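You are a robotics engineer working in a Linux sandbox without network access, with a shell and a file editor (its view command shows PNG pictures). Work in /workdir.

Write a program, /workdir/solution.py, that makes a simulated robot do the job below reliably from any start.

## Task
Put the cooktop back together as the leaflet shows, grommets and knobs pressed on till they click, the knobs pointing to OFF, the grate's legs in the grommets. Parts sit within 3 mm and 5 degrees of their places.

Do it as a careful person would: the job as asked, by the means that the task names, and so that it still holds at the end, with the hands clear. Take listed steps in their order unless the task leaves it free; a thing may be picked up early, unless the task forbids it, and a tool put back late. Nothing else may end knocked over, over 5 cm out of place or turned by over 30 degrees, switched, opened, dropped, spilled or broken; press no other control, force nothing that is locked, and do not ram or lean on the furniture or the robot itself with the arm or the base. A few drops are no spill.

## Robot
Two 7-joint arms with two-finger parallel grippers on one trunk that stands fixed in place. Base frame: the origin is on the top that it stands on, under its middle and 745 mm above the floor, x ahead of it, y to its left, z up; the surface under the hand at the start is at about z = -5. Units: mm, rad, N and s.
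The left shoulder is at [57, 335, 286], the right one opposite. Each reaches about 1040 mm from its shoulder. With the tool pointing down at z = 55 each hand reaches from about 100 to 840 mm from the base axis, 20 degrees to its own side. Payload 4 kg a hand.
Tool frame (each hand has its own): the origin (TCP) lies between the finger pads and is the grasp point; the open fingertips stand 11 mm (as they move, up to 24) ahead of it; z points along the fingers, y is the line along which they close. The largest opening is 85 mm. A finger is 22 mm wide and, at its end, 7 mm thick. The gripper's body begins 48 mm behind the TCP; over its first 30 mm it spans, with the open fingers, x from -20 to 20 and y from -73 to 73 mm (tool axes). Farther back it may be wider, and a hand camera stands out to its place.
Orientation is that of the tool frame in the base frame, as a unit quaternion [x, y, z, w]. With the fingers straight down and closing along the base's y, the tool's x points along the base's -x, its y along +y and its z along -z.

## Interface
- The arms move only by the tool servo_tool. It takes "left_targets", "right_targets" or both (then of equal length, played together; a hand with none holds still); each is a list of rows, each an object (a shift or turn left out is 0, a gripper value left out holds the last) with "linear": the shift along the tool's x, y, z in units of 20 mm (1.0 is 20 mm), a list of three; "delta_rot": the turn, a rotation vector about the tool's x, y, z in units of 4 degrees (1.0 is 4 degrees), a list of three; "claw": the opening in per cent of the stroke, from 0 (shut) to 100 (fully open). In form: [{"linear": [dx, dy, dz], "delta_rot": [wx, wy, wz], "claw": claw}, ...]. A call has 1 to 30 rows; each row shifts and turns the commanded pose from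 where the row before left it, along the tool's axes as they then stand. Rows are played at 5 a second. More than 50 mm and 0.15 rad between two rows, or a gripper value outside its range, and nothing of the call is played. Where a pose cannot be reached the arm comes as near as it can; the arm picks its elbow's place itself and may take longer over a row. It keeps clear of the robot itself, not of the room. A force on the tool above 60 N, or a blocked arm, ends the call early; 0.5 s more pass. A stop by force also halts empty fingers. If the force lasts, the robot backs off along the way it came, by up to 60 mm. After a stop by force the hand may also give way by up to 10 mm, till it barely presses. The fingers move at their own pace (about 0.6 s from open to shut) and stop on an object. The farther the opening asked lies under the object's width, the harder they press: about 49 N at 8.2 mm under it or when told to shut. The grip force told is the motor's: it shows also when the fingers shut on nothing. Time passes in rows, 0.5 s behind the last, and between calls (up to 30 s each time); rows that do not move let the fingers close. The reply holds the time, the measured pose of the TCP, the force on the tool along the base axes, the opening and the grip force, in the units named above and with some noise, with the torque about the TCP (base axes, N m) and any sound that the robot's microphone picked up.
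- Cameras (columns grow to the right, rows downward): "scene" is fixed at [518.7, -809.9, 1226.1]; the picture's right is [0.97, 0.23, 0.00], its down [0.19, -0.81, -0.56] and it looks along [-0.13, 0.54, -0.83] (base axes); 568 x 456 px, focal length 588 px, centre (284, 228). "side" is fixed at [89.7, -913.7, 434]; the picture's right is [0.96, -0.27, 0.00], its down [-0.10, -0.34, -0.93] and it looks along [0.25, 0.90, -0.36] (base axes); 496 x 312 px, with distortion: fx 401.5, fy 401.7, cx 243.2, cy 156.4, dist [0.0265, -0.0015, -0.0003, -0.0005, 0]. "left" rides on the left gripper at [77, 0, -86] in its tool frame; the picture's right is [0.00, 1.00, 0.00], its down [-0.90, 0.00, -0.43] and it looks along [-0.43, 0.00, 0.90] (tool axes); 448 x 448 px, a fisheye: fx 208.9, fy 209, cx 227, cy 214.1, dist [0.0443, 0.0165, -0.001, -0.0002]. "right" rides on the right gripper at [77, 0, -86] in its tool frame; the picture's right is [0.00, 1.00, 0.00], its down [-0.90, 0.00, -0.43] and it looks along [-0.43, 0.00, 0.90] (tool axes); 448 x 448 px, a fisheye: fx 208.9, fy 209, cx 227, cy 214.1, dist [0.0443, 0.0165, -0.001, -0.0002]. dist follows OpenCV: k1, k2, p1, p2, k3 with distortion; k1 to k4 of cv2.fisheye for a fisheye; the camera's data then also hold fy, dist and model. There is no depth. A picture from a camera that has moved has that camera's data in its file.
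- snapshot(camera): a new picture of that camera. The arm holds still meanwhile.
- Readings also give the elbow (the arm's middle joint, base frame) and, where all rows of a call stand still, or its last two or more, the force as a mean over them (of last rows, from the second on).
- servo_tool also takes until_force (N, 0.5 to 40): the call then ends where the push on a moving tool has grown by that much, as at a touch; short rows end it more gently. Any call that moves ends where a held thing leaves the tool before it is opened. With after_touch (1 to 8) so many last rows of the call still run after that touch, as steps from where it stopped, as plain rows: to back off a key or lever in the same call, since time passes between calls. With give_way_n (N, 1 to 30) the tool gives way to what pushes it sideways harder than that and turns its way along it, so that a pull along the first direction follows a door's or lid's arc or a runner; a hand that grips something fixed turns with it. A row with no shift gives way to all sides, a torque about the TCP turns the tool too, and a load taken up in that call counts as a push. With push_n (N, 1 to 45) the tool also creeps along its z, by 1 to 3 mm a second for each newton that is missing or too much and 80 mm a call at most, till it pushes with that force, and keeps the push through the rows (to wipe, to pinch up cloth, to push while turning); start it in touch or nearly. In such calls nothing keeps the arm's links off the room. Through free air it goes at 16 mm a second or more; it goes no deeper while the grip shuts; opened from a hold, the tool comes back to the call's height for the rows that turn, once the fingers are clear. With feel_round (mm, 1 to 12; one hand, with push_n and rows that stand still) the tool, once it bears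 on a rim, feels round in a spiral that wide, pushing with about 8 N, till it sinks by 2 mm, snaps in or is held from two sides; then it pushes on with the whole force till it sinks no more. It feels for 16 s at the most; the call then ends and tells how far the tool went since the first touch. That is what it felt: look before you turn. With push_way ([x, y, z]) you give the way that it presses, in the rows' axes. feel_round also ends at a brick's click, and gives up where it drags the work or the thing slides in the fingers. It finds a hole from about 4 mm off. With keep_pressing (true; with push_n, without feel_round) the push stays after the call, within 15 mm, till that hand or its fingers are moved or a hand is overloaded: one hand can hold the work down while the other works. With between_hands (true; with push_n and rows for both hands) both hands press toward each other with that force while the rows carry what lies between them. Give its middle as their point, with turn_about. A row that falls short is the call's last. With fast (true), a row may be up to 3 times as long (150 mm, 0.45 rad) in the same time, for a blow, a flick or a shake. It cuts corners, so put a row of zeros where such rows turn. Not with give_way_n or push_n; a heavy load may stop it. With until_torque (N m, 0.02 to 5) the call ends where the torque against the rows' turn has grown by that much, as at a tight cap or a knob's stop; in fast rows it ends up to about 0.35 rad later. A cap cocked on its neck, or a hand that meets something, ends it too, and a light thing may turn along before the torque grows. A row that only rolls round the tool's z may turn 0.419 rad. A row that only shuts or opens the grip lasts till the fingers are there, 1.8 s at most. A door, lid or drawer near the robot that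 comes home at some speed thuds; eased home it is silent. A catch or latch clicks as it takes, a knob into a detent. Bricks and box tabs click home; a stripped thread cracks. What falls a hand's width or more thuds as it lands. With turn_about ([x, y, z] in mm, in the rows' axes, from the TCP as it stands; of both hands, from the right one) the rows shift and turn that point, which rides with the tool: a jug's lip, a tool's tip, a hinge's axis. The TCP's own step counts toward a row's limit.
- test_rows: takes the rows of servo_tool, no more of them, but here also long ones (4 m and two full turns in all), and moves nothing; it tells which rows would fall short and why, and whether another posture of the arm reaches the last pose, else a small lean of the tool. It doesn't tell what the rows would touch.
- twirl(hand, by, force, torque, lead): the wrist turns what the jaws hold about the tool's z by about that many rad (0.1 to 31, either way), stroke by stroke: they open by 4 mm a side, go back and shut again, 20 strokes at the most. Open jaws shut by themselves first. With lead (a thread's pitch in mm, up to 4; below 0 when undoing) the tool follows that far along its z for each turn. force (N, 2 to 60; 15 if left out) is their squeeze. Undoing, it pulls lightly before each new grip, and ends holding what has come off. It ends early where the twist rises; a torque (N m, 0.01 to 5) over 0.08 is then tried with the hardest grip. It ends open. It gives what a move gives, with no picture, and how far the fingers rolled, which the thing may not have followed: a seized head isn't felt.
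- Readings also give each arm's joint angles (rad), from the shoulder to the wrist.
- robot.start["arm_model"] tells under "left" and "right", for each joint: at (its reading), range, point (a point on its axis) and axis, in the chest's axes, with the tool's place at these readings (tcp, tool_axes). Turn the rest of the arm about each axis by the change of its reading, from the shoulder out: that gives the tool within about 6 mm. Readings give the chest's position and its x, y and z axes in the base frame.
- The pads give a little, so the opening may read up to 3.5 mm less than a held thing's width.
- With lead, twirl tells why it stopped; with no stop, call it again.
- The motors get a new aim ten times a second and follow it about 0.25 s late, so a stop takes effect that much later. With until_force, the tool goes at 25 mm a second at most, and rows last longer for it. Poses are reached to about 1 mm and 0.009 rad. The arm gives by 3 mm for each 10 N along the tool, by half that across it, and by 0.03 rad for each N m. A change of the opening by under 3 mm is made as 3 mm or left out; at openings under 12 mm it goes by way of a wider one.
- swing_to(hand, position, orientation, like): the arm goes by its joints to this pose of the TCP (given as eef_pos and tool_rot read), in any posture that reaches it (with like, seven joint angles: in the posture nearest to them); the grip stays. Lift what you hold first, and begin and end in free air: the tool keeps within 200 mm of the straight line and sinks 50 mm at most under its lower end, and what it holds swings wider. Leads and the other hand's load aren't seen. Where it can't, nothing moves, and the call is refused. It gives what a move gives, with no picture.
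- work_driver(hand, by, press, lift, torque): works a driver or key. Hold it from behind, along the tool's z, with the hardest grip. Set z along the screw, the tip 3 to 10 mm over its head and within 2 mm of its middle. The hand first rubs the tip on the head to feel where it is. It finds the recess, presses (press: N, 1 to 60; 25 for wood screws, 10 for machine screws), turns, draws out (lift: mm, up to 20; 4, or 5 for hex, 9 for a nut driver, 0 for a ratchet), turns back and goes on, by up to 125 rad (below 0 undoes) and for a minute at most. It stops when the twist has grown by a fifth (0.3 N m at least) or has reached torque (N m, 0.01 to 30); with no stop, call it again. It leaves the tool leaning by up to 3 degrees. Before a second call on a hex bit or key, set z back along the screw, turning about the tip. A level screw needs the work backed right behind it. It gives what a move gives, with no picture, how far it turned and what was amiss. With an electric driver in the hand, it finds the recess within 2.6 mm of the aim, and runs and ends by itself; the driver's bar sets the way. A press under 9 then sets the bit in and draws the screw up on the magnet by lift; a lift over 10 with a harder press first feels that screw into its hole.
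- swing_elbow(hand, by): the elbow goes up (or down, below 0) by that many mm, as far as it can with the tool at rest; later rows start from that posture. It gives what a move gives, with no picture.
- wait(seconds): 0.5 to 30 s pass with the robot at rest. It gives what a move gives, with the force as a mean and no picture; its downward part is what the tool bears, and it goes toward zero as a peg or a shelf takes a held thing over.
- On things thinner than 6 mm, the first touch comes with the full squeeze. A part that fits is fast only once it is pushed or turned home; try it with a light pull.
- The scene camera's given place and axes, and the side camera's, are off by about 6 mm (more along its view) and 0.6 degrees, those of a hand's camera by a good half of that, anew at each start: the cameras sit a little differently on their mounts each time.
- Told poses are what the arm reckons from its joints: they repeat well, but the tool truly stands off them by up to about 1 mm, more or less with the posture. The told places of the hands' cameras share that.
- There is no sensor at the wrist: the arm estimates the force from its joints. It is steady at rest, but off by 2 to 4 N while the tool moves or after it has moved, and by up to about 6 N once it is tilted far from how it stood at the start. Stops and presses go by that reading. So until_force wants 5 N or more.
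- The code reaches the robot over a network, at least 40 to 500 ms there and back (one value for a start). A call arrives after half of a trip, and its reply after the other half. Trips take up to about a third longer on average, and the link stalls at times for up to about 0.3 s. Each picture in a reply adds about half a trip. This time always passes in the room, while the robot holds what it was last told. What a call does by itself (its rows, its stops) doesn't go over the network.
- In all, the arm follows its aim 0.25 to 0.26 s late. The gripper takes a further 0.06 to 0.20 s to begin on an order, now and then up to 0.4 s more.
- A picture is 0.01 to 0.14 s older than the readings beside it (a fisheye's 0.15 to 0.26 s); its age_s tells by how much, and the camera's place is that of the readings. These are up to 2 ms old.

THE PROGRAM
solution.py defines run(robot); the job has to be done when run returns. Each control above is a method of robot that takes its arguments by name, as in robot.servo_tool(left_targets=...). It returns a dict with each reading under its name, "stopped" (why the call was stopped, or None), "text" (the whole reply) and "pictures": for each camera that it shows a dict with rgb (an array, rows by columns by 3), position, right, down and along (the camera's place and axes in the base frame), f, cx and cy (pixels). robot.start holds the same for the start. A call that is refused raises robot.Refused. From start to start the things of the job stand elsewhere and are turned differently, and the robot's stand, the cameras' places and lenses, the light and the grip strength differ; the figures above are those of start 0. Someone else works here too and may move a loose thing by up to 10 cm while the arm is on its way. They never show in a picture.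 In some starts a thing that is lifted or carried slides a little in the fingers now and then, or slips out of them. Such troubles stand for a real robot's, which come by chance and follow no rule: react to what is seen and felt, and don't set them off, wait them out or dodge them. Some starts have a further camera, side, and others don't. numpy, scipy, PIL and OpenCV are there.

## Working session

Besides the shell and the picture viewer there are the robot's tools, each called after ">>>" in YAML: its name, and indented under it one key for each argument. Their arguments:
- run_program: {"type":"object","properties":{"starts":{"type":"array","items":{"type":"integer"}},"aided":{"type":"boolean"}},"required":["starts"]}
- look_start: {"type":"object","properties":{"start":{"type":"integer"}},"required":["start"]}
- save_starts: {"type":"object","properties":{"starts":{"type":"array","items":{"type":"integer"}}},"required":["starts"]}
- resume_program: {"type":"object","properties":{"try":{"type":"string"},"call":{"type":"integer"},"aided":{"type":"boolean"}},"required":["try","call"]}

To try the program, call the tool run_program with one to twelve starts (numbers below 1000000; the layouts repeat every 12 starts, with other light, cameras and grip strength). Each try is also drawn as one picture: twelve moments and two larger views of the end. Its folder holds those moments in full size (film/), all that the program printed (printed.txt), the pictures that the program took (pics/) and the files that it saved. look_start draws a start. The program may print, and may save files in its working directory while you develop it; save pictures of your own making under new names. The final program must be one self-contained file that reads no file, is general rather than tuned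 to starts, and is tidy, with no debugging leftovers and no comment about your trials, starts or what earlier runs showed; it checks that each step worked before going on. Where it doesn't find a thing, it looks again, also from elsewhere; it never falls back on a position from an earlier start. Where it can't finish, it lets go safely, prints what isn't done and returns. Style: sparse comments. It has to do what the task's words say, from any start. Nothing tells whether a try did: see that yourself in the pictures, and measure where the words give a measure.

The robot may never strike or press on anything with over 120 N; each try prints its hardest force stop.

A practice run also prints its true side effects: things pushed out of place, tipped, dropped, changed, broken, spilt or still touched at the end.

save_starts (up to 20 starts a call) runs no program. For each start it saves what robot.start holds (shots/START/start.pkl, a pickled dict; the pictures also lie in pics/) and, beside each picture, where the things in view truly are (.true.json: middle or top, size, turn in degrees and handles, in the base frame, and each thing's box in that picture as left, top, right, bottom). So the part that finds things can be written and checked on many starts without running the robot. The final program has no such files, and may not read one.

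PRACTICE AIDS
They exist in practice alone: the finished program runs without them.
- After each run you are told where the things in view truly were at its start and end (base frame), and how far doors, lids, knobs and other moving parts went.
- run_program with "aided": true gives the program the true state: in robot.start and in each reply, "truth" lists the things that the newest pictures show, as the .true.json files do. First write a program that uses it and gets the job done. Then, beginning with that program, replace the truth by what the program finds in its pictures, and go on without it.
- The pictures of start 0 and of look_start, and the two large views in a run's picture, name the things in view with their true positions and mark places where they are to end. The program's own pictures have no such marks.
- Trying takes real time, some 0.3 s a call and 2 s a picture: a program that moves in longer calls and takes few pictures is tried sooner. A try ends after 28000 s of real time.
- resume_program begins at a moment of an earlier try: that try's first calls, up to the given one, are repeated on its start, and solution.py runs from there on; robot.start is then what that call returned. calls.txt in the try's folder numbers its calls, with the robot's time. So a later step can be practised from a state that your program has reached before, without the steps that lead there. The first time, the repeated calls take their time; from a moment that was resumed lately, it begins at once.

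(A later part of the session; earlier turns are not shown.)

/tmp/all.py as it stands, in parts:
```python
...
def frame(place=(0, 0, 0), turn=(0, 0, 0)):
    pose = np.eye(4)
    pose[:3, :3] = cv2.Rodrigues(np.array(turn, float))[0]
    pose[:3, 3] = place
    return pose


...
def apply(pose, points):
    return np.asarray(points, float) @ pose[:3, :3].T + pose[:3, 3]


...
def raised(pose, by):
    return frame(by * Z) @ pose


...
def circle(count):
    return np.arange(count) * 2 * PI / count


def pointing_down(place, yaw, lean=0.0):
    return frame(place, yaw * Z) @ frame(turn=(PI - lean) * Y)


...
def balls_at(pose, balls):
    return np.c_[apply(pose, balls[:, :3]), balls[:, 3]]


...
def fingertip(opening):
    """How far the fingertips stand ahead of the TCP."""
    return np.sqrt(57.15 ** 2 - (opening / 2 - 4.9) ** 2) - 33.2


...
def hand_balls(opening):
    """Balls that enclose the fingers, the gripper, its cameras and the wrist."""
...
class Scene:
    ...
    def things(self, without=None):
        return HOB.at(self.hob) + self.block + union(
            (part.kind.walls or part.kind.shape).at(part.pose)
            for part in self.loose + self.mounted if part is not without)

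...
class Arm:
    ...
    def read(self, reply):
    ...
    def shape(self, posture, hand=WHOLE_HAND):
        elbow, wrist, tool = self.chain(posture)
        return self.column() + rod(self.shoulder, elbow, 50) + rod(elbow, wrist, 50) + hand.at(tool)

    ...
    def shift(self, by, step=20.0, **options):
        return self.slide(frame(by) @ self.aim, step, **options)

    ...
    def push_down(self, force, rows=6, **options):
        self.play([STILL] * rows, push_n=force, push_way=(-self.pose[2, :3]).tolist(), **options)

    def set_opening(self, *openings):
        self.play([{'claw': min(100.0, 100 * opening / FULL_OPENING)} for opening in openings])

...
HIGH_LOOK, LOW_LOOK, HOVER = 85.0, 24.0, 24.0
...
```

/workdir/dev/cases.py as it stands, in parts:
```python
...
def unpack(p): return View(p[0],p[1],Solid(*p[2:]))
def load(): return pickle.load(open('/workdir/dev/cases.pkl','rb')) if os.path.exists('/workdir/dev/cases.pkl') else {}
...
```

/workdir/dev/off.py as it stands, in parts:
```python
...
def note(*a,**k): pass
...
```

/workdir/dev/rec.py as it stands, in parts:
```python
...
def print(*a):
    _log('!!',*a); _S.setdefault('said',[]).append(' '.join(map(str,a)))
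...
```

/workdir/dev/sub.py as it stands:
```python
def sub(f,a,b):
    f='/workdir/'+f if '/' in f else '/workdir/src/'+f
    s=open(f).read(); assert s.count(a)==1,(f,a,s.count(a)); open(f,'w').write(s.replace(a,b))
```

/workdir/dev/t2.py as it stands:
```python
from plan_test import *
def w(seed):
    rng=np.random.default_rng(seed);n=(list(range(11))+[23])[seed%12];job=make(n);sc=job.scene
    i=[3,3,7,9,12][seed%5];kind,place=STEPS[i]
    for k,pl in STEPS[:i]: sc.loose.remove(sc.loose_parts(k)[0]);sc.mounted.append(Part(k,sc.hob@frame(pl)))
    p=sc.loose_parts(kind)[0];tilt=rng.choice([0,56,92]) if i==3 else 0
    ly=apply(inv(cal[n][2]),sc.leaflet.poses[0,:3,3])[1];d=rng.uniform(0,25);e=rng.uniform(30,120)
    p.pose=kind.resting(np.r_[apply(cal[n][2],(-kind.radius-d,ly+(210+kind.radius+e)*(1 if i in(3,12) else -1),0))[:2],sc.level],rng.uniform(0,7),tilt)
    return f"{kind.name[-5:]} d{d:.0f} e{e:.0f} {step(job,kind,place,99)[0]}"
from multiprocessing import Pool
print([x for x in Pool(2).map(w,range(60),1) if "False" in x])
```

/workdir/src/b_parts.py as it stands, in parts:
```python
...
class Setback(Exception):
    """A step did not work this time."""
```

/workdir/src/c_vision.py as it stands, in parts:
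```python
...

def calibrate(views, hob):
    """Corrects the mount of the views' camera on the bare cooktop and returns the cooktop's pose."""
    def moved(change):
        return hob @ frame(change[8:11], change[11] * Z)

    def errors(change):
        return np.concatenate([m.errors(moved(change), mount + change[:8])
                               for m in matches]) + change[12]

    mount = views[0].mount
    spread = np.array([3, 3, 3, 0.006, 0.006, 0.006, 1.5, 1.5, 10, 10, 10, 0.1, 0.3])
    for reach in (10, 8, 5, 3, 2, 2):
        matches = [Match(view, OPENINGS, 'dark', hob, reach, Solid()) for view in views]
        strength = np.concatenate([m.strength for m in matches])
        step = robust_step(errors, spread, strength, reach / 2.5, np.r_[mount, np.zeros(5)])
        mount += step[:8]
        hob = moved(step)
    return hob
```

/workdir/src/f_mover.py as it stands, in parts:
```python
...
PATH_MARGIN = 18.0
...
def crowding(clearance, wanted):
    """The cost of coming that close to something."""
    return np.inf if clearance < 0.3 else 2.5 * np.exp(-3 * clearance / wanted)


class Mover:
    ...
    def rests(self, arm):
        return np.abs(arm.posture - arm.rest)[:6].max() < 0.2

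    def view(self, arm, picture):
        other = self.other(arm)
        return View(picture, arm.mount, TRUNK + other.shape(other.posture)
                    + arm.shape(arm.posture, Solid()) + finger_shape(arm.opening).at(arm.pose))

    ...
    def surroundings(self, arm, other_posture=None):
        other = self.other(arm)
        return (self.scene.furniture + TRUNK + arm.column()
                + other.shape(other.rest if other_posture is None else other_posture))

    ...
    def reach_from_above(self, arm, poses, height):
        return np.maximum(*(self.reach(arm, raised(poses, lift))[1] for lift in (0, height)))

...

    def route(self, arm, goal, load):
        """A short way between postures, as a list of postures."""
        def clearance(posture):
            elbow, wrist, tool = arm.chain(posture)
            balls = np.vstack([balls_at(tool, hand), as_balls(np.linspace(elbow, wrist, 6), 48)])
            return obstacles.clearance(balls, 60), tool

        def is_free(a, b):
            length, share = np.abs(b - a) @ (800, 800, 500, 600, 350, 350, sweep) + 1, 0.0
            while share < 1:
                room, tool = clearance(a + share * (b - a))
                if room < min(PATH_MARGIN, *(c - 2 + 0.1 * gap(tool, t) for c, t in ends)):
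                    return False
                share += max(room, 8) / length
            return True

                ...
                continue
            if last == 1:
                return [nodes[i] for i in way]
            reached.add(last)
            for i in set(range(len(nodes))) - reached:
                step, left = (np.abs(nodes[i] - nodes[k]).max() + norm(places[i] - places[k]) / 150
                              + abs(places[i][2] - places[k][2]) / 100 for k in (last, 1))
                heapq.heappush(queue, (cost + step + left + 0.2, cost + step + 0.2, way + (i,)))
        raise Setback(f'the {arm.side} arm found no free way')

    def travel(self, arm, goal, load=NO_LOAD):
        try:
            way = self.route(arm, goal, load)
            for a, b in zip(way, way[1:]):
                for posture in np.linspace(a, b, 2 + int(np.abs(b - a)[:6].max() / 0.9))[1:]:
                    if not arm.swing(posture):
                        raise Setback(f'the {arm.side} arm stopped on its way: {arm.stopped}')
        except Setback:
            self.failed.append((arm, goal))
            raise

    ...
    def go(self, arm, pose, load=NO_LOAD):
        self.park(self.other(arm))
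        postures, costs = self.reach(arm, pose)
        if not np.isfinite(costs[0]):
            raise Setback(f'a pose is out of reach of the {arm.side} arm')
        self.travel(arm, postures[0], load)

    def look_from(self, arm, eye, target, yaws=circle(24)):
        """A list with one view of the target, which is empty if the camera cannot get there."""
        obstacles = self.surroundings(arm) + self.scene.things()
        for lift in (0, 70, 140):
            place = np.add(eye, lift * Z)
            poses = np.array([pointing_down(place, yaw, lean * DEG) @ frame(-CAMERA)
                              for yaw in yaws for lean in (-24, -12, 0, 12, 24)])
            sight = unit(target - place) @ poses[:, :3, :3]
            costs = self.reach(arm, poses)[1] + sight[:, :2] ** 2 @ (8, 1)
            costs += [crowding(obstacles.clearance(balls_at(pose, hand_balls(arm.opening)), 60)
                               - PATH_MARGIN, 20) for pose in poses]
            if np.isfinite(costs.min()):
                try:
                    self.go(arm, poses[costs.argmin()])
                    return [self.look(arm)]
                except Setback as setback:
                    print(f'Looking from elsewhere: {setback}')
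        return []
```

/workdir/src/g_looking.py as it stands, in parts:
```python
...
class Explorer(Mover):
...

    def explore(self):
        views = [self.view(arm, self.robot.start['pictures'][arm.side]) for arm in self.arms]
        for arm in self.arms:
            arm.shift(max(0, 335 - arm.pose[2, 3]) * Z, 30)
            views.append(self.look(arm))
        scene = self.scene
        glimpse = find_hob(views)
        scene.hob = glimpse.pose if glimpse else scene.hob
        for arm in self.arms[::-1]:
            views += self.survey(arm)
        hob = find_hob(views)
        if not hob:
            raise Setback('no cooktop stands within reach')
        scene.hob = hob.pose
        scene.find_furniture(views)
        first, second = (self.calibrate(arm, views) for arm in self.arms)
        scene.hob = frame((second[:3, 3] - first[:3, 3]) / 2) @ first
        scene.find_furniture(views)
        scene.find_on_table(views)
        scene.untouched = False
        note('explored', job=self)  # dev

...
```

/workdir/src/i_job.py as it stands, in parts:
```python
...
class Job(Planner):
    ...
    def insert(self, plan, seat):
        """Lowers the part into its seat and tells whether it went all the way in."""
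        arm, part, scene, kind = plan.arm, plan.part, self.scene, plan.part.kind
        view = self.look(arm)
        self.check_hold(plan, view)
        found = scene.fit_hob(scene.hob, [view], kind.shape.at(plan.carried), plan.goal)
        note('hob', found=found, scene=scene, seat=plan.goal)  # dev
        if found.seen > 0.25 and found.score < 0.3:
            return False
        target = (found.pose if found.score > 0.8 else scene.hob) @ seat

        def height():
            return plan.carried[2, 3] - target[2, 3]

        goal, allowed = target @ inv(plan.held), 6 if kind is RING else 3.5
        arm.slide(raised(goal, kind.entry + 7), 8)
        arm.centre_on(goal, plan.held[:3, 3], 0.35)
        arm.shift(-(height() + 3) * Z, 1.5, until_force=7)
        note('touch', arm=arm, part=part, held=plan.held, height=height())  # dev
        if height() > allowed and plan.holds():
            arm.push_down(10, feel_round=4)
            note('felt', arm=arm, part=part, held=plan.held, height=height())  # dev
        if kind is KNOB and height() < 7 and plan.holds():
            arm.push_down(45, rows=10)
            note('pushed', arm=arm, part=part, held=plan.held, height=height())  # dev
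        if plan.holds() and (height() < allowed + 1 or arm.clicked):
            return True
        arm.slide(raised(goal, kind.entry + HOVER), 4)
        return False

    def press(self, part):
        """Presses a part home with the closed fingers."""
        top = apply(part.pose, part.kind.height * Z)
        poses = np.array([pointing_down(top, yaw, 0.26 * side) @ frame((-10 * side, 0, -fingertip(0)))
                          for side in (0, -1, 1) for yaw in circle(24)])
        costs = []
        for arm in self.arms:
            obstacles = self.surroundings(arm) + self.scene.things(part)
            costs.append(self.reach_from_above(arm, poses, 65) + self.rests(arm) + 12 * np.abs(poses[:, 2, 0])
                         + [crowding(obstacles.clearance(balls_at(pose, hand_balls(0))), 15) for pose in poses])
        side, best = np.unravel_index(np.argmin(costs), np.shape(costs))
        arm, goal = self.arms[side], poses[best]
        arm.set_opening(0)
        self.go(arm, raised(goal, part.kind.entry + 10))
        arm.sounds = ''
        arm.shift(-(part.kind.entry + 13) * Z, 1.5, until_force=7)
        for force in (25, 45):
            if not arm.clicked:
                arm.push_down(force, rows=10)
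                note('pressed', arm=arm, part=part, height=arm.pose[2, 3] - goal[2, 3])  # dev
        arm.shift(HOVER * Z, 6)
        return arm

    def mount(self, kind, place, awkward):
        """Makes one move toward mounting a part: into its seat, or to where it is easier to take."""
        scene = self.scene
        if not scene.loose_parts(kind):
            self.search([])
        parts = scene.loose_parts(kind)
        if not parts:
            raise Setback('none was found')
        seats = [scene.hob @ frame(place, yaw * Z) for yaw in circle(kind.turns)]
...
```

```bash
cd /workdir/dev && python - <<'E'
from sub import sub
sub('f_mover.py','''    def route(self, arm, goal, load):
        """A short way between postures, as a list of postures."""''','''    def route(self, arm, goal, load, margin):
        """A short way to a posture, as a list of postures that is empty if there is none."""''')
sub('f_mover.py','min(PATH_MARGIN, *(c','min(margin, *(c')
sub('f_mover.py','''        raise Setback(f'the {arm.side} arm found no free way')
''','''        return []
''')
sub('f_mover.py','''            way = self.route(arm, goal, load)
''','''            way = self.route(arm, goal, load, PATH_MARGIN) or self.route(arm, goal, load, 5)
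            if not way:
                raise Setback(f'the {arm.side} arm found no free way')
''')
sub('i_job.py','-(height() + 3) * Z','-(height() + 8) * Z')
s=open('/workdir/src/i_job.py').read()
i=s.index('    def press(');j=s.index('    def mount(')
s=s[:i]+'''    def press(self, part):
        """Presses a part home with the closed fingers."""
        arm, _ = self.touch(apply(part.pose, part.kind.height * Z), part.kind.entry + 10, part)
        for force in (25, 45):
            if not arm.clicked:
                arm.push_down(force, rows=10)
                note('pressed', arm=arm, part=part, height=_)  # dev
        arm.shift(HOVER * Z, 6)
        return arm

'''+s[j:]
open('/workdir/src/i_job.py','w').write(s)
open('/workdir/src/f_mover.py','a').write('@@')
sub('f_mover.py','''        return []

@@''','''        return []

    def touch(self, place, start, part=None):
        """Lowers closed fingers onto a place; returns the arm and how far above the place it touched."""
        poses = np.array([pointing_down(place, yaw, 0.26 * side) @ frame((-10 * side, 0, -fingertip(0)))
                          for side in (0, -1, 1) for yaw in circle(24)])
        costs = []
        for arm in self.arms:
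            obstacles = self.surroundings(arm) + self.scene.things(part)
            room = [obstacles.clearance(balls_at(raised(pose, 5), hand_balls(0))) for pose in poses]
            costs.append(self.reach_from_above(arm, poses, 65) + self.rests(arm)
                         + 12 * np.abs(poses[:, 2, 0]) + [crowding(r, 15) for r in room])
        side, best = np.unravel_index(np.argmin(costs), np.shape(costs))
        arm, goal = self.arms[side], poses[best]
        arm.set_opening(0)
        self.go(arm, raised(goal, start))
        arm.sounds = ''
        arm.shift(-(start + 7) * Z, 1.2, until_force=7)
        return arm, arm.pose[2, 3] - goal[2, 3]

''')
sub('c_vision.py','def calibrate(views, hob):','def calibrate(views, hob, height_doubt):')
sub('c_vision.py','10, 10, 10, 0.1, 0.3])','10, 10, height_doubt, 0.1, 0.3])')
s=open('/workdir/src/g_looking.py').read()
i=s.index('    def calibrate(');j=s.index('    def explore(')
s=s[:i]+'''    def measure_hob(self, views):
        """Locates the cooktop by sight and touch, and calibrates the cameras on it."""
        def calibrated(guess, height_doubt):
            near = [view for view in views if norm((view.eye - middle)[:2]) < 330]
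            first, second = (calibrate([view for view in near if view.mount is arm.mount],
                                       guess, height_doubt) for arm in self.arms)
            return frame((second[:3, 3] - first[:3, 3]) / 2) @ first

        scene, middle = self.scene, self.scene.hob[:3, 3]
        for arm, (i, yaw) in itertools.product(self.arms, enumerate(circle(4) + 0.4)):
            eye = apply(frame(middle, yaw * Z), (70 * (-1) ** i, 0, 210 + 40 * (i % 2)))
            views += self.look_from(arm, eye, middle, yaw + np.linspace(-0.6, 0.6, 7))
        scene.hob = calibrated(scene.hob, 10)
        arm, height = self.touch(apply(scene.hob, (0, -40, 0)), 18)
        note('touched', arm=arm, height=height)  # dev
        arm.shift(40 * Z, 8)
        if abs(height) < 5:
            scene.hob = calibrated(raised(scene.hob, height), 1e-3)

'''+s[j:]
open('/workdir/src/g_looking.py','w').write(s)
sub('g_looking.py','''        first, second = (self.calibrate(arm, views) for arm in self.arms)
        scene.hob = frame((second[:3, 3] - first[:3, 3]) / 2) @ first
''','''        self.measure_hob(views)
''')
E
python t2.py | cut -c1-200; cat > t.py <<'E'
from cases import *
c=load()['020_start29',300];vs=[unpack(p) for p in c['views']]
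print([t for t in c['truth'] if t['name']=='drip ring'])
arms,V,hob=calibrated('020_start29');w=[V[k] for k in sorted(V) if 453<k][:1]
cv2.imwrite('/workdir/view/c.png',np.hstack([v.rgb for v in vs[:2]+w])[...,::-1].astype(np.uint8))
E
python t.py; cd ..; dev/lg.sh 020_start29 285 490 130 | grep -v "candidate.* 0\.4"
```

```text
 287 541 confirm fit 0.93/0.92 [0.9 0. 0. ]  true[0.2 0. 0.7] tilt 0/0
 290 546 confirm fit 0.82/0.80 [-0. -0.1 0. ]  true[0.3 0.2 0.7] tilt 0/0
 294 552 gripped w 1.5 g 35.8 F[-1.5 0.4 -0.6] snap true[0.7 0.2 -1.2] tilt 0/0
 298 557 held w 1.5 g 36.4 F[-0.2 -2.1 -1.2] snap true[1.8 -0.3 -0.4] tilt 1/0
 298 557 sag w 1.5 g 36.4 F[-0.2 -2.1 -1.2] snap fit 0.88/0.61 [1.6 -0.1 -0.4] [0. -0. -0.7] true[1.8 -0.3 -0.4] tilt 1/0
 300 562 >> swing_to None stopped (left hand): the held thing left the tool
 300 562 recover w 0.0 g 33.7 F[-1.3 -1.2 -1.7] snap stopped (left hand): the held place=[362.9 -100.1 110.4]
 375 676 !! Setback with the drip ring: the left arm stopped on its way: stopped (left hand): the held thing left the tool.
 375 676 ===== drip ring [202.5 -406.4 5.3] left yaw 120 lean 15 -> yaw -48 lean 15 open 18.5 cost 1.7
 380 686 confirm fit 0.95/0.87 [0.6 -0.9 0. ]  true[-0.1 1.3 0.7] tilt 0/0
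 383 691 confirm fit 0.84/0.77 [-0.2 0.4 0. ]  true[0. 0.9 0.7] tilt 0/0
 386 696 gripped w 3.4 g 38.2 F[-0.5 -2. 0.5] snap true[-0.8 -0.4 -0.3] tilt 0/0
 390 700 held w 3.4 g 39.0 F[-2.1 -1.9 -1.4] snap true[-0.7 0.4 -0.4] tilt 0/0
 390 700 sag w 3.4 g 39.0 F[-2.1 -1.9 -1.4] snap fit 0.93/0.60 [-0.6 0.5 -0.1] [0.1 0.2 1.6] true[-0.7 0.4 -0.4] tilt 0/0
 395 712 held w 3.4 g 39.1 F[1.2 -1.8 -1. ] true[0.9 -0.7 0. ] tilt 0/0
 395 712 sag w 3.4 g 39.1 F[1.2 -1.8 -1. ] true[0.9 -0.7 0. ] tilt 0/0
 395 712 hob 0.95/0.20 [0.56, 0.57, 0.03] 0.06
 400 722 touch w 3.4 g 39.1 F[-1.9 -2. 0.1] st21 h 1.6 true[0.3 -0.1 0.5] tilt 0/0
 405 728 mounted fit 0.51/0.77 [-0.5 0.8 0. ] [0. -0. -4.8] true[0.8 0.7 1.3] tilt 0/0
 453 804 candidate drip ring [453.6 -98.7 28.7] tilt 35 0.56 TAKEN
 453 804 ===== drip ring [453.6 -98.7 28.7] right yaw -0 lean 20 -> yaw -33 lean -15 open 18.5 cost 1.2
 458 813 confirm fit 0.62/0.58 [0.1 -0.3 0. ] [-0. -0. -0.7] true[0.3 0. 2.3] tilt 35/35
 461 818 confirm fit 0.57/0.56 [-0.1 -0. 0. ] [-0. -0. 0.7] true[0.4 0. 2.3] tilt 35/35
 464 823 gripped w 3.4 g 38.3 F[1.7 -1.4 -1.8] snap true[0.1 -0.2 -1.9] tilt 35/35
 468 827 held w 3.4 g 38.7 F[0.6 -0.7 -3.5] snap true[0.2 -0.7 -2. ] tilt 35/35
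 468 827 sag w 3.4 g 38.7 F[0.6 -0.7 -3.5] snap fit 0.82/0.59 [0.3 -0. -1.1] [-0.3 -0.7 0.8] true[0.2 -0.7 -2. ] tilt 35/35
 471 834 held w 3.4 g 38.6 F[1.6 -0.4 -1.3] true[-0.1 -0.6 -0.2] tilt 1/0
 471 834 sag w 3.4 g 38.6 F[1.6 -0.4 -1.3] true[-0.1 -0.6 -0.2] tilt 1/0
 471 834 hob 0.80/0.32 [0.31, 0.07, 0.06] 0.04
 474 842 touch w 3.4 g 38.4 F[0.5 -1.5 7.5] h 2.1 true[-0.4 0.2 -0. ] tilt 1/0
 479 848 mounted fit 0.54/0.95 [-0.6 0.8 -0. ] [0. 0. 1.7] true[-0.9 1.4 1.3] tilt 0/0
 479 848 ===== large crown [106.1 -122.5 8.3] right yaw -105 lean -15 -> yaw -18 lean -15 open 70 cost 1.0
 483 856 confirm fit 0.77/1.00 [0.2 0.3 0. ]  true[-0.3 0.2 0.7] tilt 0/0
 486 861 confirm fit 0.68/1.00 [-0.3 -0.1 -0. ]  true[-0. 0.4 0.7] tilt 0/0
 489 866 gripped w 54.0 g 42.9 F[0.5 -1.4 -0.6] true[0.5 -0.1 -0.9] tilt 0/0Traceback (most recent call last):
  File "<stdin>", line 30, in <module>
  File "/workdir/dev/sub.py", line 3, in sub
    s=open(f).read(); assert s.count(a)==1,(f,a,s.count(a)); open(f,'w').write(s.replace(a,b))
                             ^^^^^^^^^^^^^
AssertionError: ('/workdir/src/f_mover.py', '        return []\n\n@@', 0)
Traceback (most recent call last):
  File "/workdir/dev/t2.py", line 1, in <module>
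    from plan_test import *
  File "/workdir/dev/plan_test.py", line 1, in <module>
    from off import *
  File "/workdir/dev/off.py", line 8, in <module>
    exec(compile(src,'/tmp/all.py','exec'))
         ~~~~~~~^^^^^^^^^^^^^^^^^^^^^^^^^^
  File "/tmp/all.py", line 1188
    @@# ---------------------------------------------------------------- looking around
     ^
SyntaxError: invalid syntax
Traceback (most recent call last):
  File "/workdir/dev/t.py", line 1, in <module>
    from cases import *
  File "/workdir/dev/cases.py", line 2, in <module>
    from off import *
  File "/workdir/dev/off.py", line 8, in <module>
    exec(compile(src,'/tmp/all.py','exec'))
         ~~~~~~~^^^^^^^^^^^^^^^^^^^^^^^^^^
  File "/tmp/all.py", line 1188
    @@# ---------------------------------------------------------------- looking around
     ^
SyntaxError: invalid syntax
```

View /workdir/view/c.png

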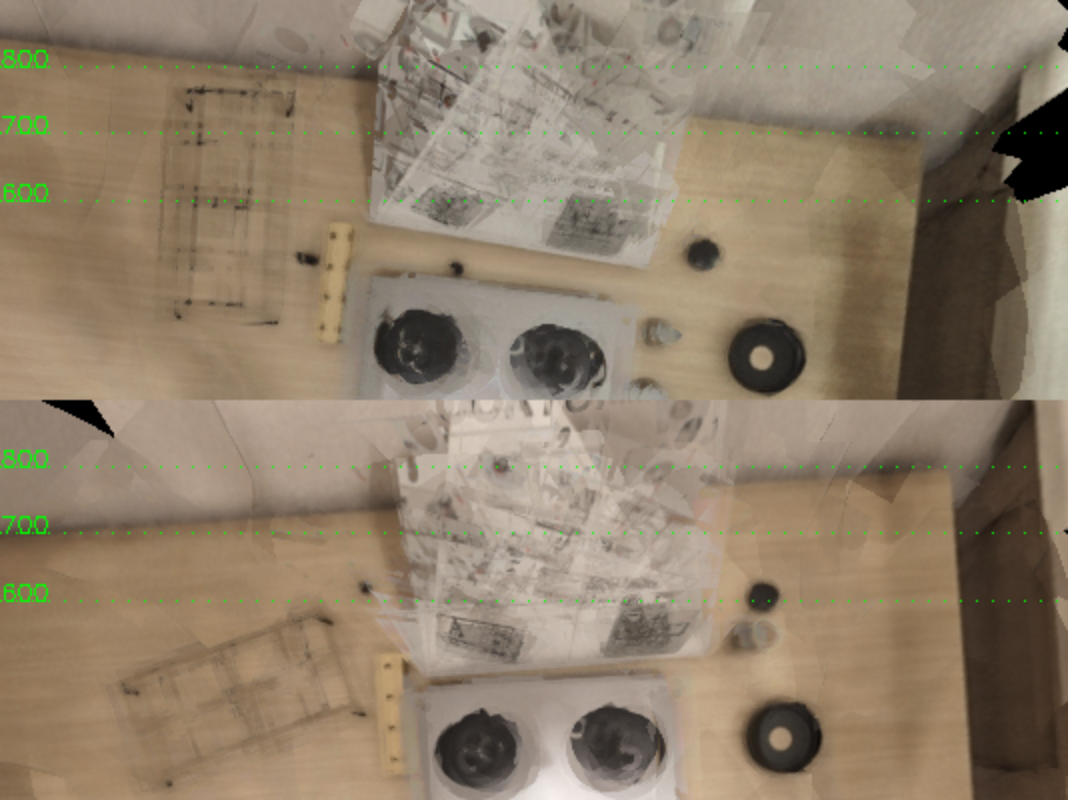

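```bash
cd /workdir && wc -l src/*.py && cat src/f_mover.py && cat build.sh
```

```text
  181 src/aa_geometry.py
   35 src/ab_hand.py
  177 src/b_parts.py
  161 src/c_vision.py
  341 src/d_finding.py
  145 src/e_arm.py
  147 src/f_mover.py
  109 src/g_looking.py
  118 src/h_planning.py
  211 src/i_job.py
 1625 total
# ---------------------------------------------------------------- moving about

PATH_MARGIN = 18.0
NO_LOAD = np.zeros((0, 4))


def crowding(clearance, wanted):
    """The cost of coming that close to something."""
    return np.inf if clearance < 0.3 else 2.5 * np.exp(-3 * clearance / wanted)


class Mover:
    """Moves one arm at a time through the scene, while the other one rests out of the way."""

    def __init__(self, robot):
        self.robot = robot
        self.arms = [Arm(robot, 'right'), Arm(robot, 'left')]
        self.scene = Scene(TRUNK + union(arm.column() for arm in self.arms))
        self.failed = []

    def other(self, arm):
        return self.arms[arm is self.arms[0]]

    def rests(self, arm):
        return np.abs(arm.posture - arm.rest)[:6].max() < 0.2

    def view(self, arm, picture):
        other = self.other(arm)
        return View(picture, arm.mount, TRUNK + other.shape(other.posture)
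                    + arm.shape(arm.posture, Solid()) + finger_shape(arm.opening).at(arm.pose))

    def look(self, arm):
        arm.read(self.robot.wait(seconds=0.5))
        return self.view(arm, self.robot.snapshot(camera=arm.side)['pictures'][arm.side])

    def surroundings(self, arm, other_posture=None):
        other = self.other(arm)
        return (self.scene.furniture + TRUNK + arm.column()
                + other.shape(other.rest if other_posture is None else other_posture))

    def reach(self, arm, poses):
        """Postures and costs for tool poses; those near a pose that failed cost more."""
        postures, costs = arm.solve(poses, arm.posture)
        for failed_arm, posture in self.failed:
            if failed_arm is arm:
                apart = (postures - posture) ** 2 / 0.3
                costs += 1.2 * np.exp(-apart.sum(1)) + 0.5 * np.exp(-apart[:, :4].sum(1))
        return postures, costs

    def reach_from_above(self, arm, poses, height):
        return np.maximum(*(self.reach(arm, raised(poses, lift))[1] for lift in (0, height)))

    def waypoints(self, arm, goal):
        nodes = [arm.posture, goal]
        base = min(arm.pose[2, 3], arm.chain(goal)[2][2, 3])
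        for between in np.linspace(arm.posture, goal, 5):
            pose = arm.chain(between)[2]
            upright = pointing_down(pose[:3, 3], np.arctan2(-pose[0, 1], pose[1, 1]))
            poses = [frame((pull * (330 - pose[0, 3]), 0, height - pose[2, 3])) @ start
                     for start, pull in ((pose, 0), (pose, 0.4), (upright, 0.8))
                     for height in {max(base, h) for h in (95, 120, 150, 200, 270, 350, 450)}]
            postures, costs = arm.solve(poses, between)
            nodes += list(postures[np.isfinite(costs)])
        return nodes

    def route(self, arm, goal, load, margin):
        """A short way to a posture, as a list of postures that is empty if there is none."""
        def clearance(posture):
            elbow, wrist, tool = arm.chain(posture)
            balls = np.vstack([balls_at(tool, hand), as_balls(np.linspace(elbow, wrist, 6), 48)])
            return obstacles.clearance(balls, 60), tool

        def is_free(a, b):
            length, share = np.abs(b - a) @ (800, 800, 500, 600, 350, 350, sweep) + 1, 0.0
            while share < 1:
                room, tool = clearance(a + share * (b - a))
                if room < min(margin, *(c - 2 + 0.1 * gap(tool, t) for c, t in ends)):
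                    return False
                share += max(room, 8) / length
            return True

        hand = np.vstack([hand_balls(arm.opening), load])
        sweep = norm(hand[:, :2], axis=1).max() + 30
        obstacles = (self.surroundings(arm, self.other(arm).posture)
                     + self.scene.things() + self.scene.table())
        nodes = self.waypoints(arm, goal)
        places = [arm.chain(node)[2][:3, 3] for node in nodes]
        ends = [clearance(node) for node in nodes[:2]]
        queue, reached = [(0.0, 0.0, (0,))], set()
        while queue:
            _, cost, way = heapq.heappop(queue)
            last = way[-1]
            if last in reached or (last and not is_free(nodes[way[-2]], nodes[last])):
                continue
            if last == 1:
                return [nodes[i] for i in way]
            reached.add(last)
            for i in set(range(len(nodes))) - reached:
                step, left = (np.abs(nodes[i] - nodes[k]).max() + norm(places[i] - places[k]) / 150
                              + abs(places[i][2] - places[k][2]) / 100 for k in (last, 1))
                heapq.heappush(queue, (cost + step + left + 0.2, cost + step + 0.2, way + (i,)))
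        return []

    def travel(self, arm, goal, load=NO_LOAD):
        try:
            way = self.route(arm, goal, load, PATH_MARGIN) or self.route(arm, goal, load, 5)
            if not way:
                raise Setback(f'the {arm.side} arm found no free way')
            for a, b in zip(way, way[1:]):
                for posture in np.linspace(a, b, 2 + int(np.abs(b - a)[:6].max() / 0.9))[1:]:
                    if not arm.swing(posture):
                        raise Setback(f'the {arm.side} arm stopped on its way: {arm.stopped}')
        except Setback:
            self.failed.append((arm, goal))
            raise

    def park(self, arm):
        if not self.rests(arm):
            self.travel(arm, np.r_[arm.rest[:6], np.clip(arm.posture[6], -2.8, 2.8)])

    def go(self, arm, pose, load=NO_LOAD):
        self.park(self.other(arm))
        postures, costs = self.reach(arm, pose)
        if not np.isfinite(costs[0]):
            raise Setback(f'a pose is out of reach of the {arm.side} arm')
        self.travel(arm, postures[0], load)

    def look_from(self, arm, eye, target, yaws=circle(24)):
        """A list with one view of the target, which is empty if the camera cannot get there."""
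        obstacles = self.surroundings(arm) + self.scene.things()
        for lift in (0, 70, 140):
            place = np.add(eye, lift * Z)
            poses = np.array([pointing_down(place, yaw, lean * DEG) @ frame(-CAMERA)
                              for yaw in yaws for lean in (-24, -12, 0, 12, 24)])
            sight = unit(target - place) @ poses[:, :3, :3]
            costs = self.reach(arm, poses)[1] + sight[:, :2] ** 2 @ (8, 1)
            costs += [crowding(obstacles.clearance(balls_at(pose, hand_balls(arm.opening)), 60)
                               - PATH_MARGIN, 20) for pose in poses]
            if np.isfinite(costs.min()):
                try:
                    self.go(arm, poses[costs.argmin()])
                    return [self.look(arm)]
                except Setback as setback:
                    print(f'Looking from elsewhere: {setback}')
        return []


@@#!/bin/sh
# build.sh [final]
cd /workdir
if [ "$1" = final ]; then cat src/*.py | grep -v '  # dev$' > solution.py; else cat src/*.py $2 dev/rec.py > solution.py; fi
python -m py_compile solution.py && wc -l solution.py
```

```bash
cd /workdir && cat src/g_looking.py && cat src/c_vision.py
```

```text
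# ---------------------------------------------------------------- looking around

class Explorer(Mover):
    """Finds things with the hand cameras."""

    def __init__(self, robot):
        super().__init__(robot)
        self.bearings = itertools.count(0, 0.6)

    def survey(self, arm, shift=0.0):
        views, middle = [], self.scene.hob[1, 3]
        spots = [(450, 160), (450, 390), (450, 620), (190, 620), (190, 390), (190, 130)]
        for x, aside in spots:
            if aside < 500 or arm.sign > 0:
                spot = np.array([x + shift, middle + arm.sign * aside + shift, 0])
                views += self.look_from(arm, spot + 420 * Z, spot)
        return views

    def calibrate(self, arm, views):
        hob = self.scene.hob[:3, 3]
        for i, yaw in enumerate(circle(4) + 0.4):
            eye = hob + frame(turn=yaw * Z)[:3, :3] @ (70 * (-1) ** i, 0, 210 + 40 * (i % 2))
            views += self.look_from(arm, eye, hob, yaw + np.linspace(-0.6, 0.6, 7))
        return calibrate([view for view in views if view.mount is arm.mount
                          and norm((view.eye - hob)[:2]) < 330], self.scene.hob)

    def explore(self):
        views = [self.view(arm, self.robot.start['pictures'][arm.side]) for arm in self.arms]
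        for arm in self.arms:
            arm.shift(max(0, 335 - arm.pose[2, 3]) * Z, 30)
            views.append(self.look(arm))
        scene = self.scene
        glimpse = find_hob(views)
        scene.hob = glimpse.pose if glimpse else scene.hob
        for arm in self.arms[::-1]:
            views += self.survey(arm)
        hob = find_hob(views)
        if not hob:
            raise Setback('no cooktop stands within reach')
        scene.hob = hob.pose
        scene.find_furniture(views)
        first, second = (self.calibrate(arm, views) for arm in self.arms)
        scene.hob = frame((second[:3, 3] - first[:3, 3]) / 2) @ first
        scene.find_furniture(views)
        scene.find_on_table(views)
        scene.untouched = False
        note('explored', job=self)  # dev

    def look_around(self, place, height=230.0, spread=90.0):
        """Views of a place from four sides, which are other ones each time."""
        views, bearing = [], next(self.bearings)
        for arm in sorted(self.arms, key=lambda a: abs(place[1] - a.shoulder[1]) + 400 * self.rests(a)):
            for angle in circle(4) + bearing:
                eye = place + (spread * np.cos(angle), spread * np.sin(angle), height)
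                eye[0] = np.clip(eye[0], 140, 600)
                views += self.look_from(arm, eye, place)
            if len(views) > 1:
                break
        return views

    def search_near(self, place):
        scene = self.scene
        if scene.missing():
            place = np.r_[place[:2], scene.level]
            views = self.look_around(place, 270)
            scene.forget_moved(views)
            scene.find_near(views, place)

    def search(self, places):
        """Looks for the missing parts: near these places, on the cooktop, then everywhere."""
        for place in (*places, self.scene.hob[:3, 3]):
            self.search_near(place)
        if self.scene.missing():
            shift = 50 * np.cos(3 * next(self.bearings))
            views = [view for arm in sorted(self.arms, key=self.rests)
                     for view in self.survey(arm, shift)]
            self.scene.forget_moved(views)
            self.scene.find_on_table(views)

    def confirm(self, part, views):
        """Updates a part's place from fresh views; searches anew if anything has been moved."""
        gone = self.scene.forget_moved(views)
        if gone:
            self.search([other.middle for other in gone])
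            raise Setback(f'a {gone[0].kind.name} was no longer in its place')
        found = self.scene.refit(part, views)
        note('confirm', part=part, found=found)  # dev
        if found.seen < 0.2:
            return
        if found.score < 0.45:
            self.scene.found_empty.append(part.middle)
            if self.scene.settle(part, self.look_around(part.middle)) < 0.5:
                self.scene.loose.remove(part)
            raise Setback('it did not lie as expected')
        part.pose = found.pose

    def recheck_hob(self):
        """Follows the cooktop if it has been pushed, and returns the views taken of it."""
        scene = self.scene
        views = self.look_around(scene.hob[:3, 3], 280)
        anew = find_hob(views)
        guesses = [scene.hob, anew.pose] if anew else [scene.hob]
        found = best_of((scene.fit_hob(guess, views) for guess in guesses if views), 0.5)
        if found:
            note('hob', found=found, scene=scene, seat=scene.hob)  # dev
            scene.move_hob(found.pose)
        return views


# ---------------------------------------------------------------- pictures

def sample(image, pixels):
    pixels = np.atleast_2d(pixels).astype(np.float32)
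    flat = pixels.ndim == 2
    values = cv2.remap(image, pixels[:, None] if flat else pixels, None, cv2.INTER_CUBIC,
                       borderMode=cv2.BORDER_REPLICATE)
    return values[:, 0] if flat else values


class View:
    """A picture of a hand camera. Its mount holds the camera's shift, turn and centre errors."""

    def __init__(self, picture, mount, robot_shape):
        self.picture, self.mount, self.robot_shape = picture, mount, robot_shape
        self.told = frame_from(picture['position'], picture['down'], picture['along'])
        self.rgb = picture['rgb'].astype(np.float32)
        light = self.rgb @ np.float32([0.45, 0.4, 0.15])
        light /= np.percentile(light[40:230, 70:380], 65) + 1
        soft = cv2.GaussianBlur(self.rgb, (0, 0), 0.7) + 12
        warmth = np.log(soft[..., 0] / soft[..., 2])
        # Each of these rises from a thing of that tone to its surroundings.
        self.tones = {'dark': light, 'bright': -light, 'grey': 2 * warmth}
        self.tones['any'] = np.dstack([light, 1.2 * warmth])

    @property
    def eye(self):
        return apply(self.told, self.mount[:3])

    def project(self, points, mount=None):
        mount = self.mount if mount is None else mount
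        camera, lens = self.told @ frame(mount[:3], mount[3:6]), self.picture
        local = (points - camera[:3, 3]) @ camera[:3, :3]
        off_axis = np.hypot(local[..., 0], local[..., 1]) + 1e-9
        angle = np.arctan2(off_axis, local[..., 2])
        scale = angle * np.polyval([*lens['dist'][::-1], 1], np.minimum(angle ** 2, 3)) / off_axis
        return (local[..., :2] * scale[..., None] * (lens['f'], lens['fy'])
                + (lens['cx'], lens['cy']) + mount[6:])

    def shows(self, points, screens=Solid()):
        pixels = self.project(points)
        seen = ((pixels > 4) & (pixels < np.subtract(self.rgb.shape[1::-1], 5))).all(1)
        seen &= unit(points - self.eye) @ self.told[:3, 2] > np.cos(1.02)
        seen[seen] = ~(self.robot_shape + screens).covers(self.eye, points[seen], in_front=True)
        return seen

    def find_edges(self, points, outward, tone, reach):
        """The edge next to each outline point: its pixel, its normal and its strength."""
        pixels = self.project(points)
        tangents = self.project(points + 0.1 * np.cross(unit(points - self.eye), outward)) - pixels
        normals = unit(tangents[:, ::-1] * (1, -1))
        steps = np.arange(-reach - 1, reach + 1.01, 0.5)
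        profiles = sample(self.tones[tone], pixels[:, None] + normals[:, None] * steps[:, None])
        slopes = cv2.GaussianBlur(np.gradient(profiles, 0.5, axis=1), (5, 1), 0.9)
        slopes = norm(slopes, axis=2) if tone == 'any' else slopes
        rows = np.arange(len(points))
        best = (slopes * np.exp(-0.5 * (steps / reach) ** 2))[:, 1:-1].argmax(1) + 1
        before, peak, after = (slopes[rows, best + i] for i in (-1, 0, 1))
        bend = np.minimum(before - 2 * peak + after, -1e-6)
        offsets = steps[best] + np.clip((before - after) / (4 * bend), -0.5, 0.5)
        return pixels + normals * offsets[:, None], normals, np.clip(peak / 0.04 - 0.75, 0, 1)


class Match:
    """The outline of a shape, paired with the edges near it in one view."""

    def __init__(self, view, shape, tone, pose, reach, clutter):
        eye = apply(inv(pose), view.eye)
        points, outward = shape.outline(eye, np.clip(shape.halves.max() / 12, 1.5, 8))
        placed = apply(pose, points)
        seen = view.shows(placed) & ~clutter.covers(view.eye, placed)
        if not shape.halves[:, 2].any():
            seen &= unit(apply(inv(shape.poses[0]), eye))[2] > 0.25
        self.view, self.points, self.share = view, points[seen], seen.sum() / max(len(seen), 1)
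        self.pixels, self.normals, self.strength = np.zeros((0, 2)), np.zeros((0, 2)), np.zeros(0)
        if seen.any():
            self.pixels, self.normals, self.strength = view.find_edges(
                placed[seen], outward[seen] @ pose[:3, :3].T, tone, reach)
            # Blur moves an edge toward its darker side.
            self.pixels += self.normals * {'dark': 0.4, 'bright': -0.4}.get(tone, 0)

    def errors(self, pose, mount=None):
        pixels = self.view.project(apply(pose, self.points), mount)
        return ((pixels - self.pixels) * self.normals).sum(1)


def robust_step(errors, spread, weights, scale, drift=0.0):
    """The change of parameters that cancels most errors; spread is each one's expected size."""
    now = errors(0 * spread)
    slopes = np.column_stack([(errors(step * 0.01) - now) * 100 for step in np.diag(spread)])
    change = np.zeros(len(spread))
    for width in (3 * scale, 1.5 * scale, scale, scale):
        weighted = slopes.T * weights / (1 + ((now + slopes @ change) / width) ** 2) ** 2
        change = -np.linalg.solve(weighted @ slopes + 0.5 * np.eye(len(spread)),
                                  weighted @ now + 0.5 * drift / spread)
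    return change * spread


@dataclass
class Fit:
    pose: np.ndarray
    score: float  # share of the visible outline that lies on an edge
    seen: float   # share of the outline that is visible in the best view

    @property
    def trust(self):
        return self.score * min(1, self.seen / 0.65)


FLAT = np.array([8, 8, 1e-3, 1e-6, 1e-6, 0.2])
LEVEL = np.array([8, 8, 3, 1e-6, 1e-6, 0.2])
FREE = np.array([5, 5, 4, 0.2, 0.2, 0.2])
IN_FINGERS = np.array([2, 1, 1, 0.03, 0.05, 0.03])
BARELY = np.array([2, 2, 0.05, 1e-6, 1e-6, 0.002])


def fit(layers, pose, views, freedom=FLAT, reaches=(6, 4, 2, 2), clutter=Solid(), pivot=None):
    """Moves layers of (shape, tone) until their outlines lie on the edges in the views."""
    def matched(reach):
        found = [Match(view, shape, tone, pose, reach, clutter)
                 for view in views for shape, tone in layers]
        return found, np.concatenate([m.strength for m in found])

    def moved(change):
        return pivot @ frame(change[:3], change[3:]) @ inv(pivot) @ pose

    def errors(change):
        trial = moved(change)
        return np.concatenate([m.errors(trial) for m in matches])

    if pivot is None:
        pivot = frame(apply(pose, layers[0][0].poses[:, :3, 3].mean(0)))
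    for reach in reaches:
        matches, strength = matched(reach)
        pose = moved(robust_step(errors, freedom, strength, reach / 2))
    matches, strength = matched(2)
    on_edge = strength * np.exp(-errors(np.zeros(6)) ** 2 / 1.5)
    return Fit(pose, on_edge.sum() / max(len(on_edge), 8),
               max(m.share for m in matches[::len(layers)]))


def calibrate(views, hob):
    """Corrects the mount of the views' camera on the bare cooktop and returns the cooktop's pose."""
    def moved(change):
        return hob @ frame(change[8:11], change[11] * Z)

    def errors(change):
        return np.concatenate([m.errors(moved(change), mount + change[:8])
                               for m in matches]) + change[12]

    mount = views[0].mount
    spread = np.array([3, 3, 3, 0.006, 0.006, 0.006, 1.5, 1.5, 10, 10, 10, 0.1, 0.3])
    for reach in (10, 8, 5, 3, 2, 2):
        matches = [Match(view, OPENINGS, 'dark', hob, reach, Solid()) for view in views]
        strength = np.concatenate([m.strength for m in matches])
        step = robust_step(errors, spread, strength, reach / 2.5, np.r_[mount, np.zeros(5)])
        mount += step[:8]
        hob = moved(step)
    return hob
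```

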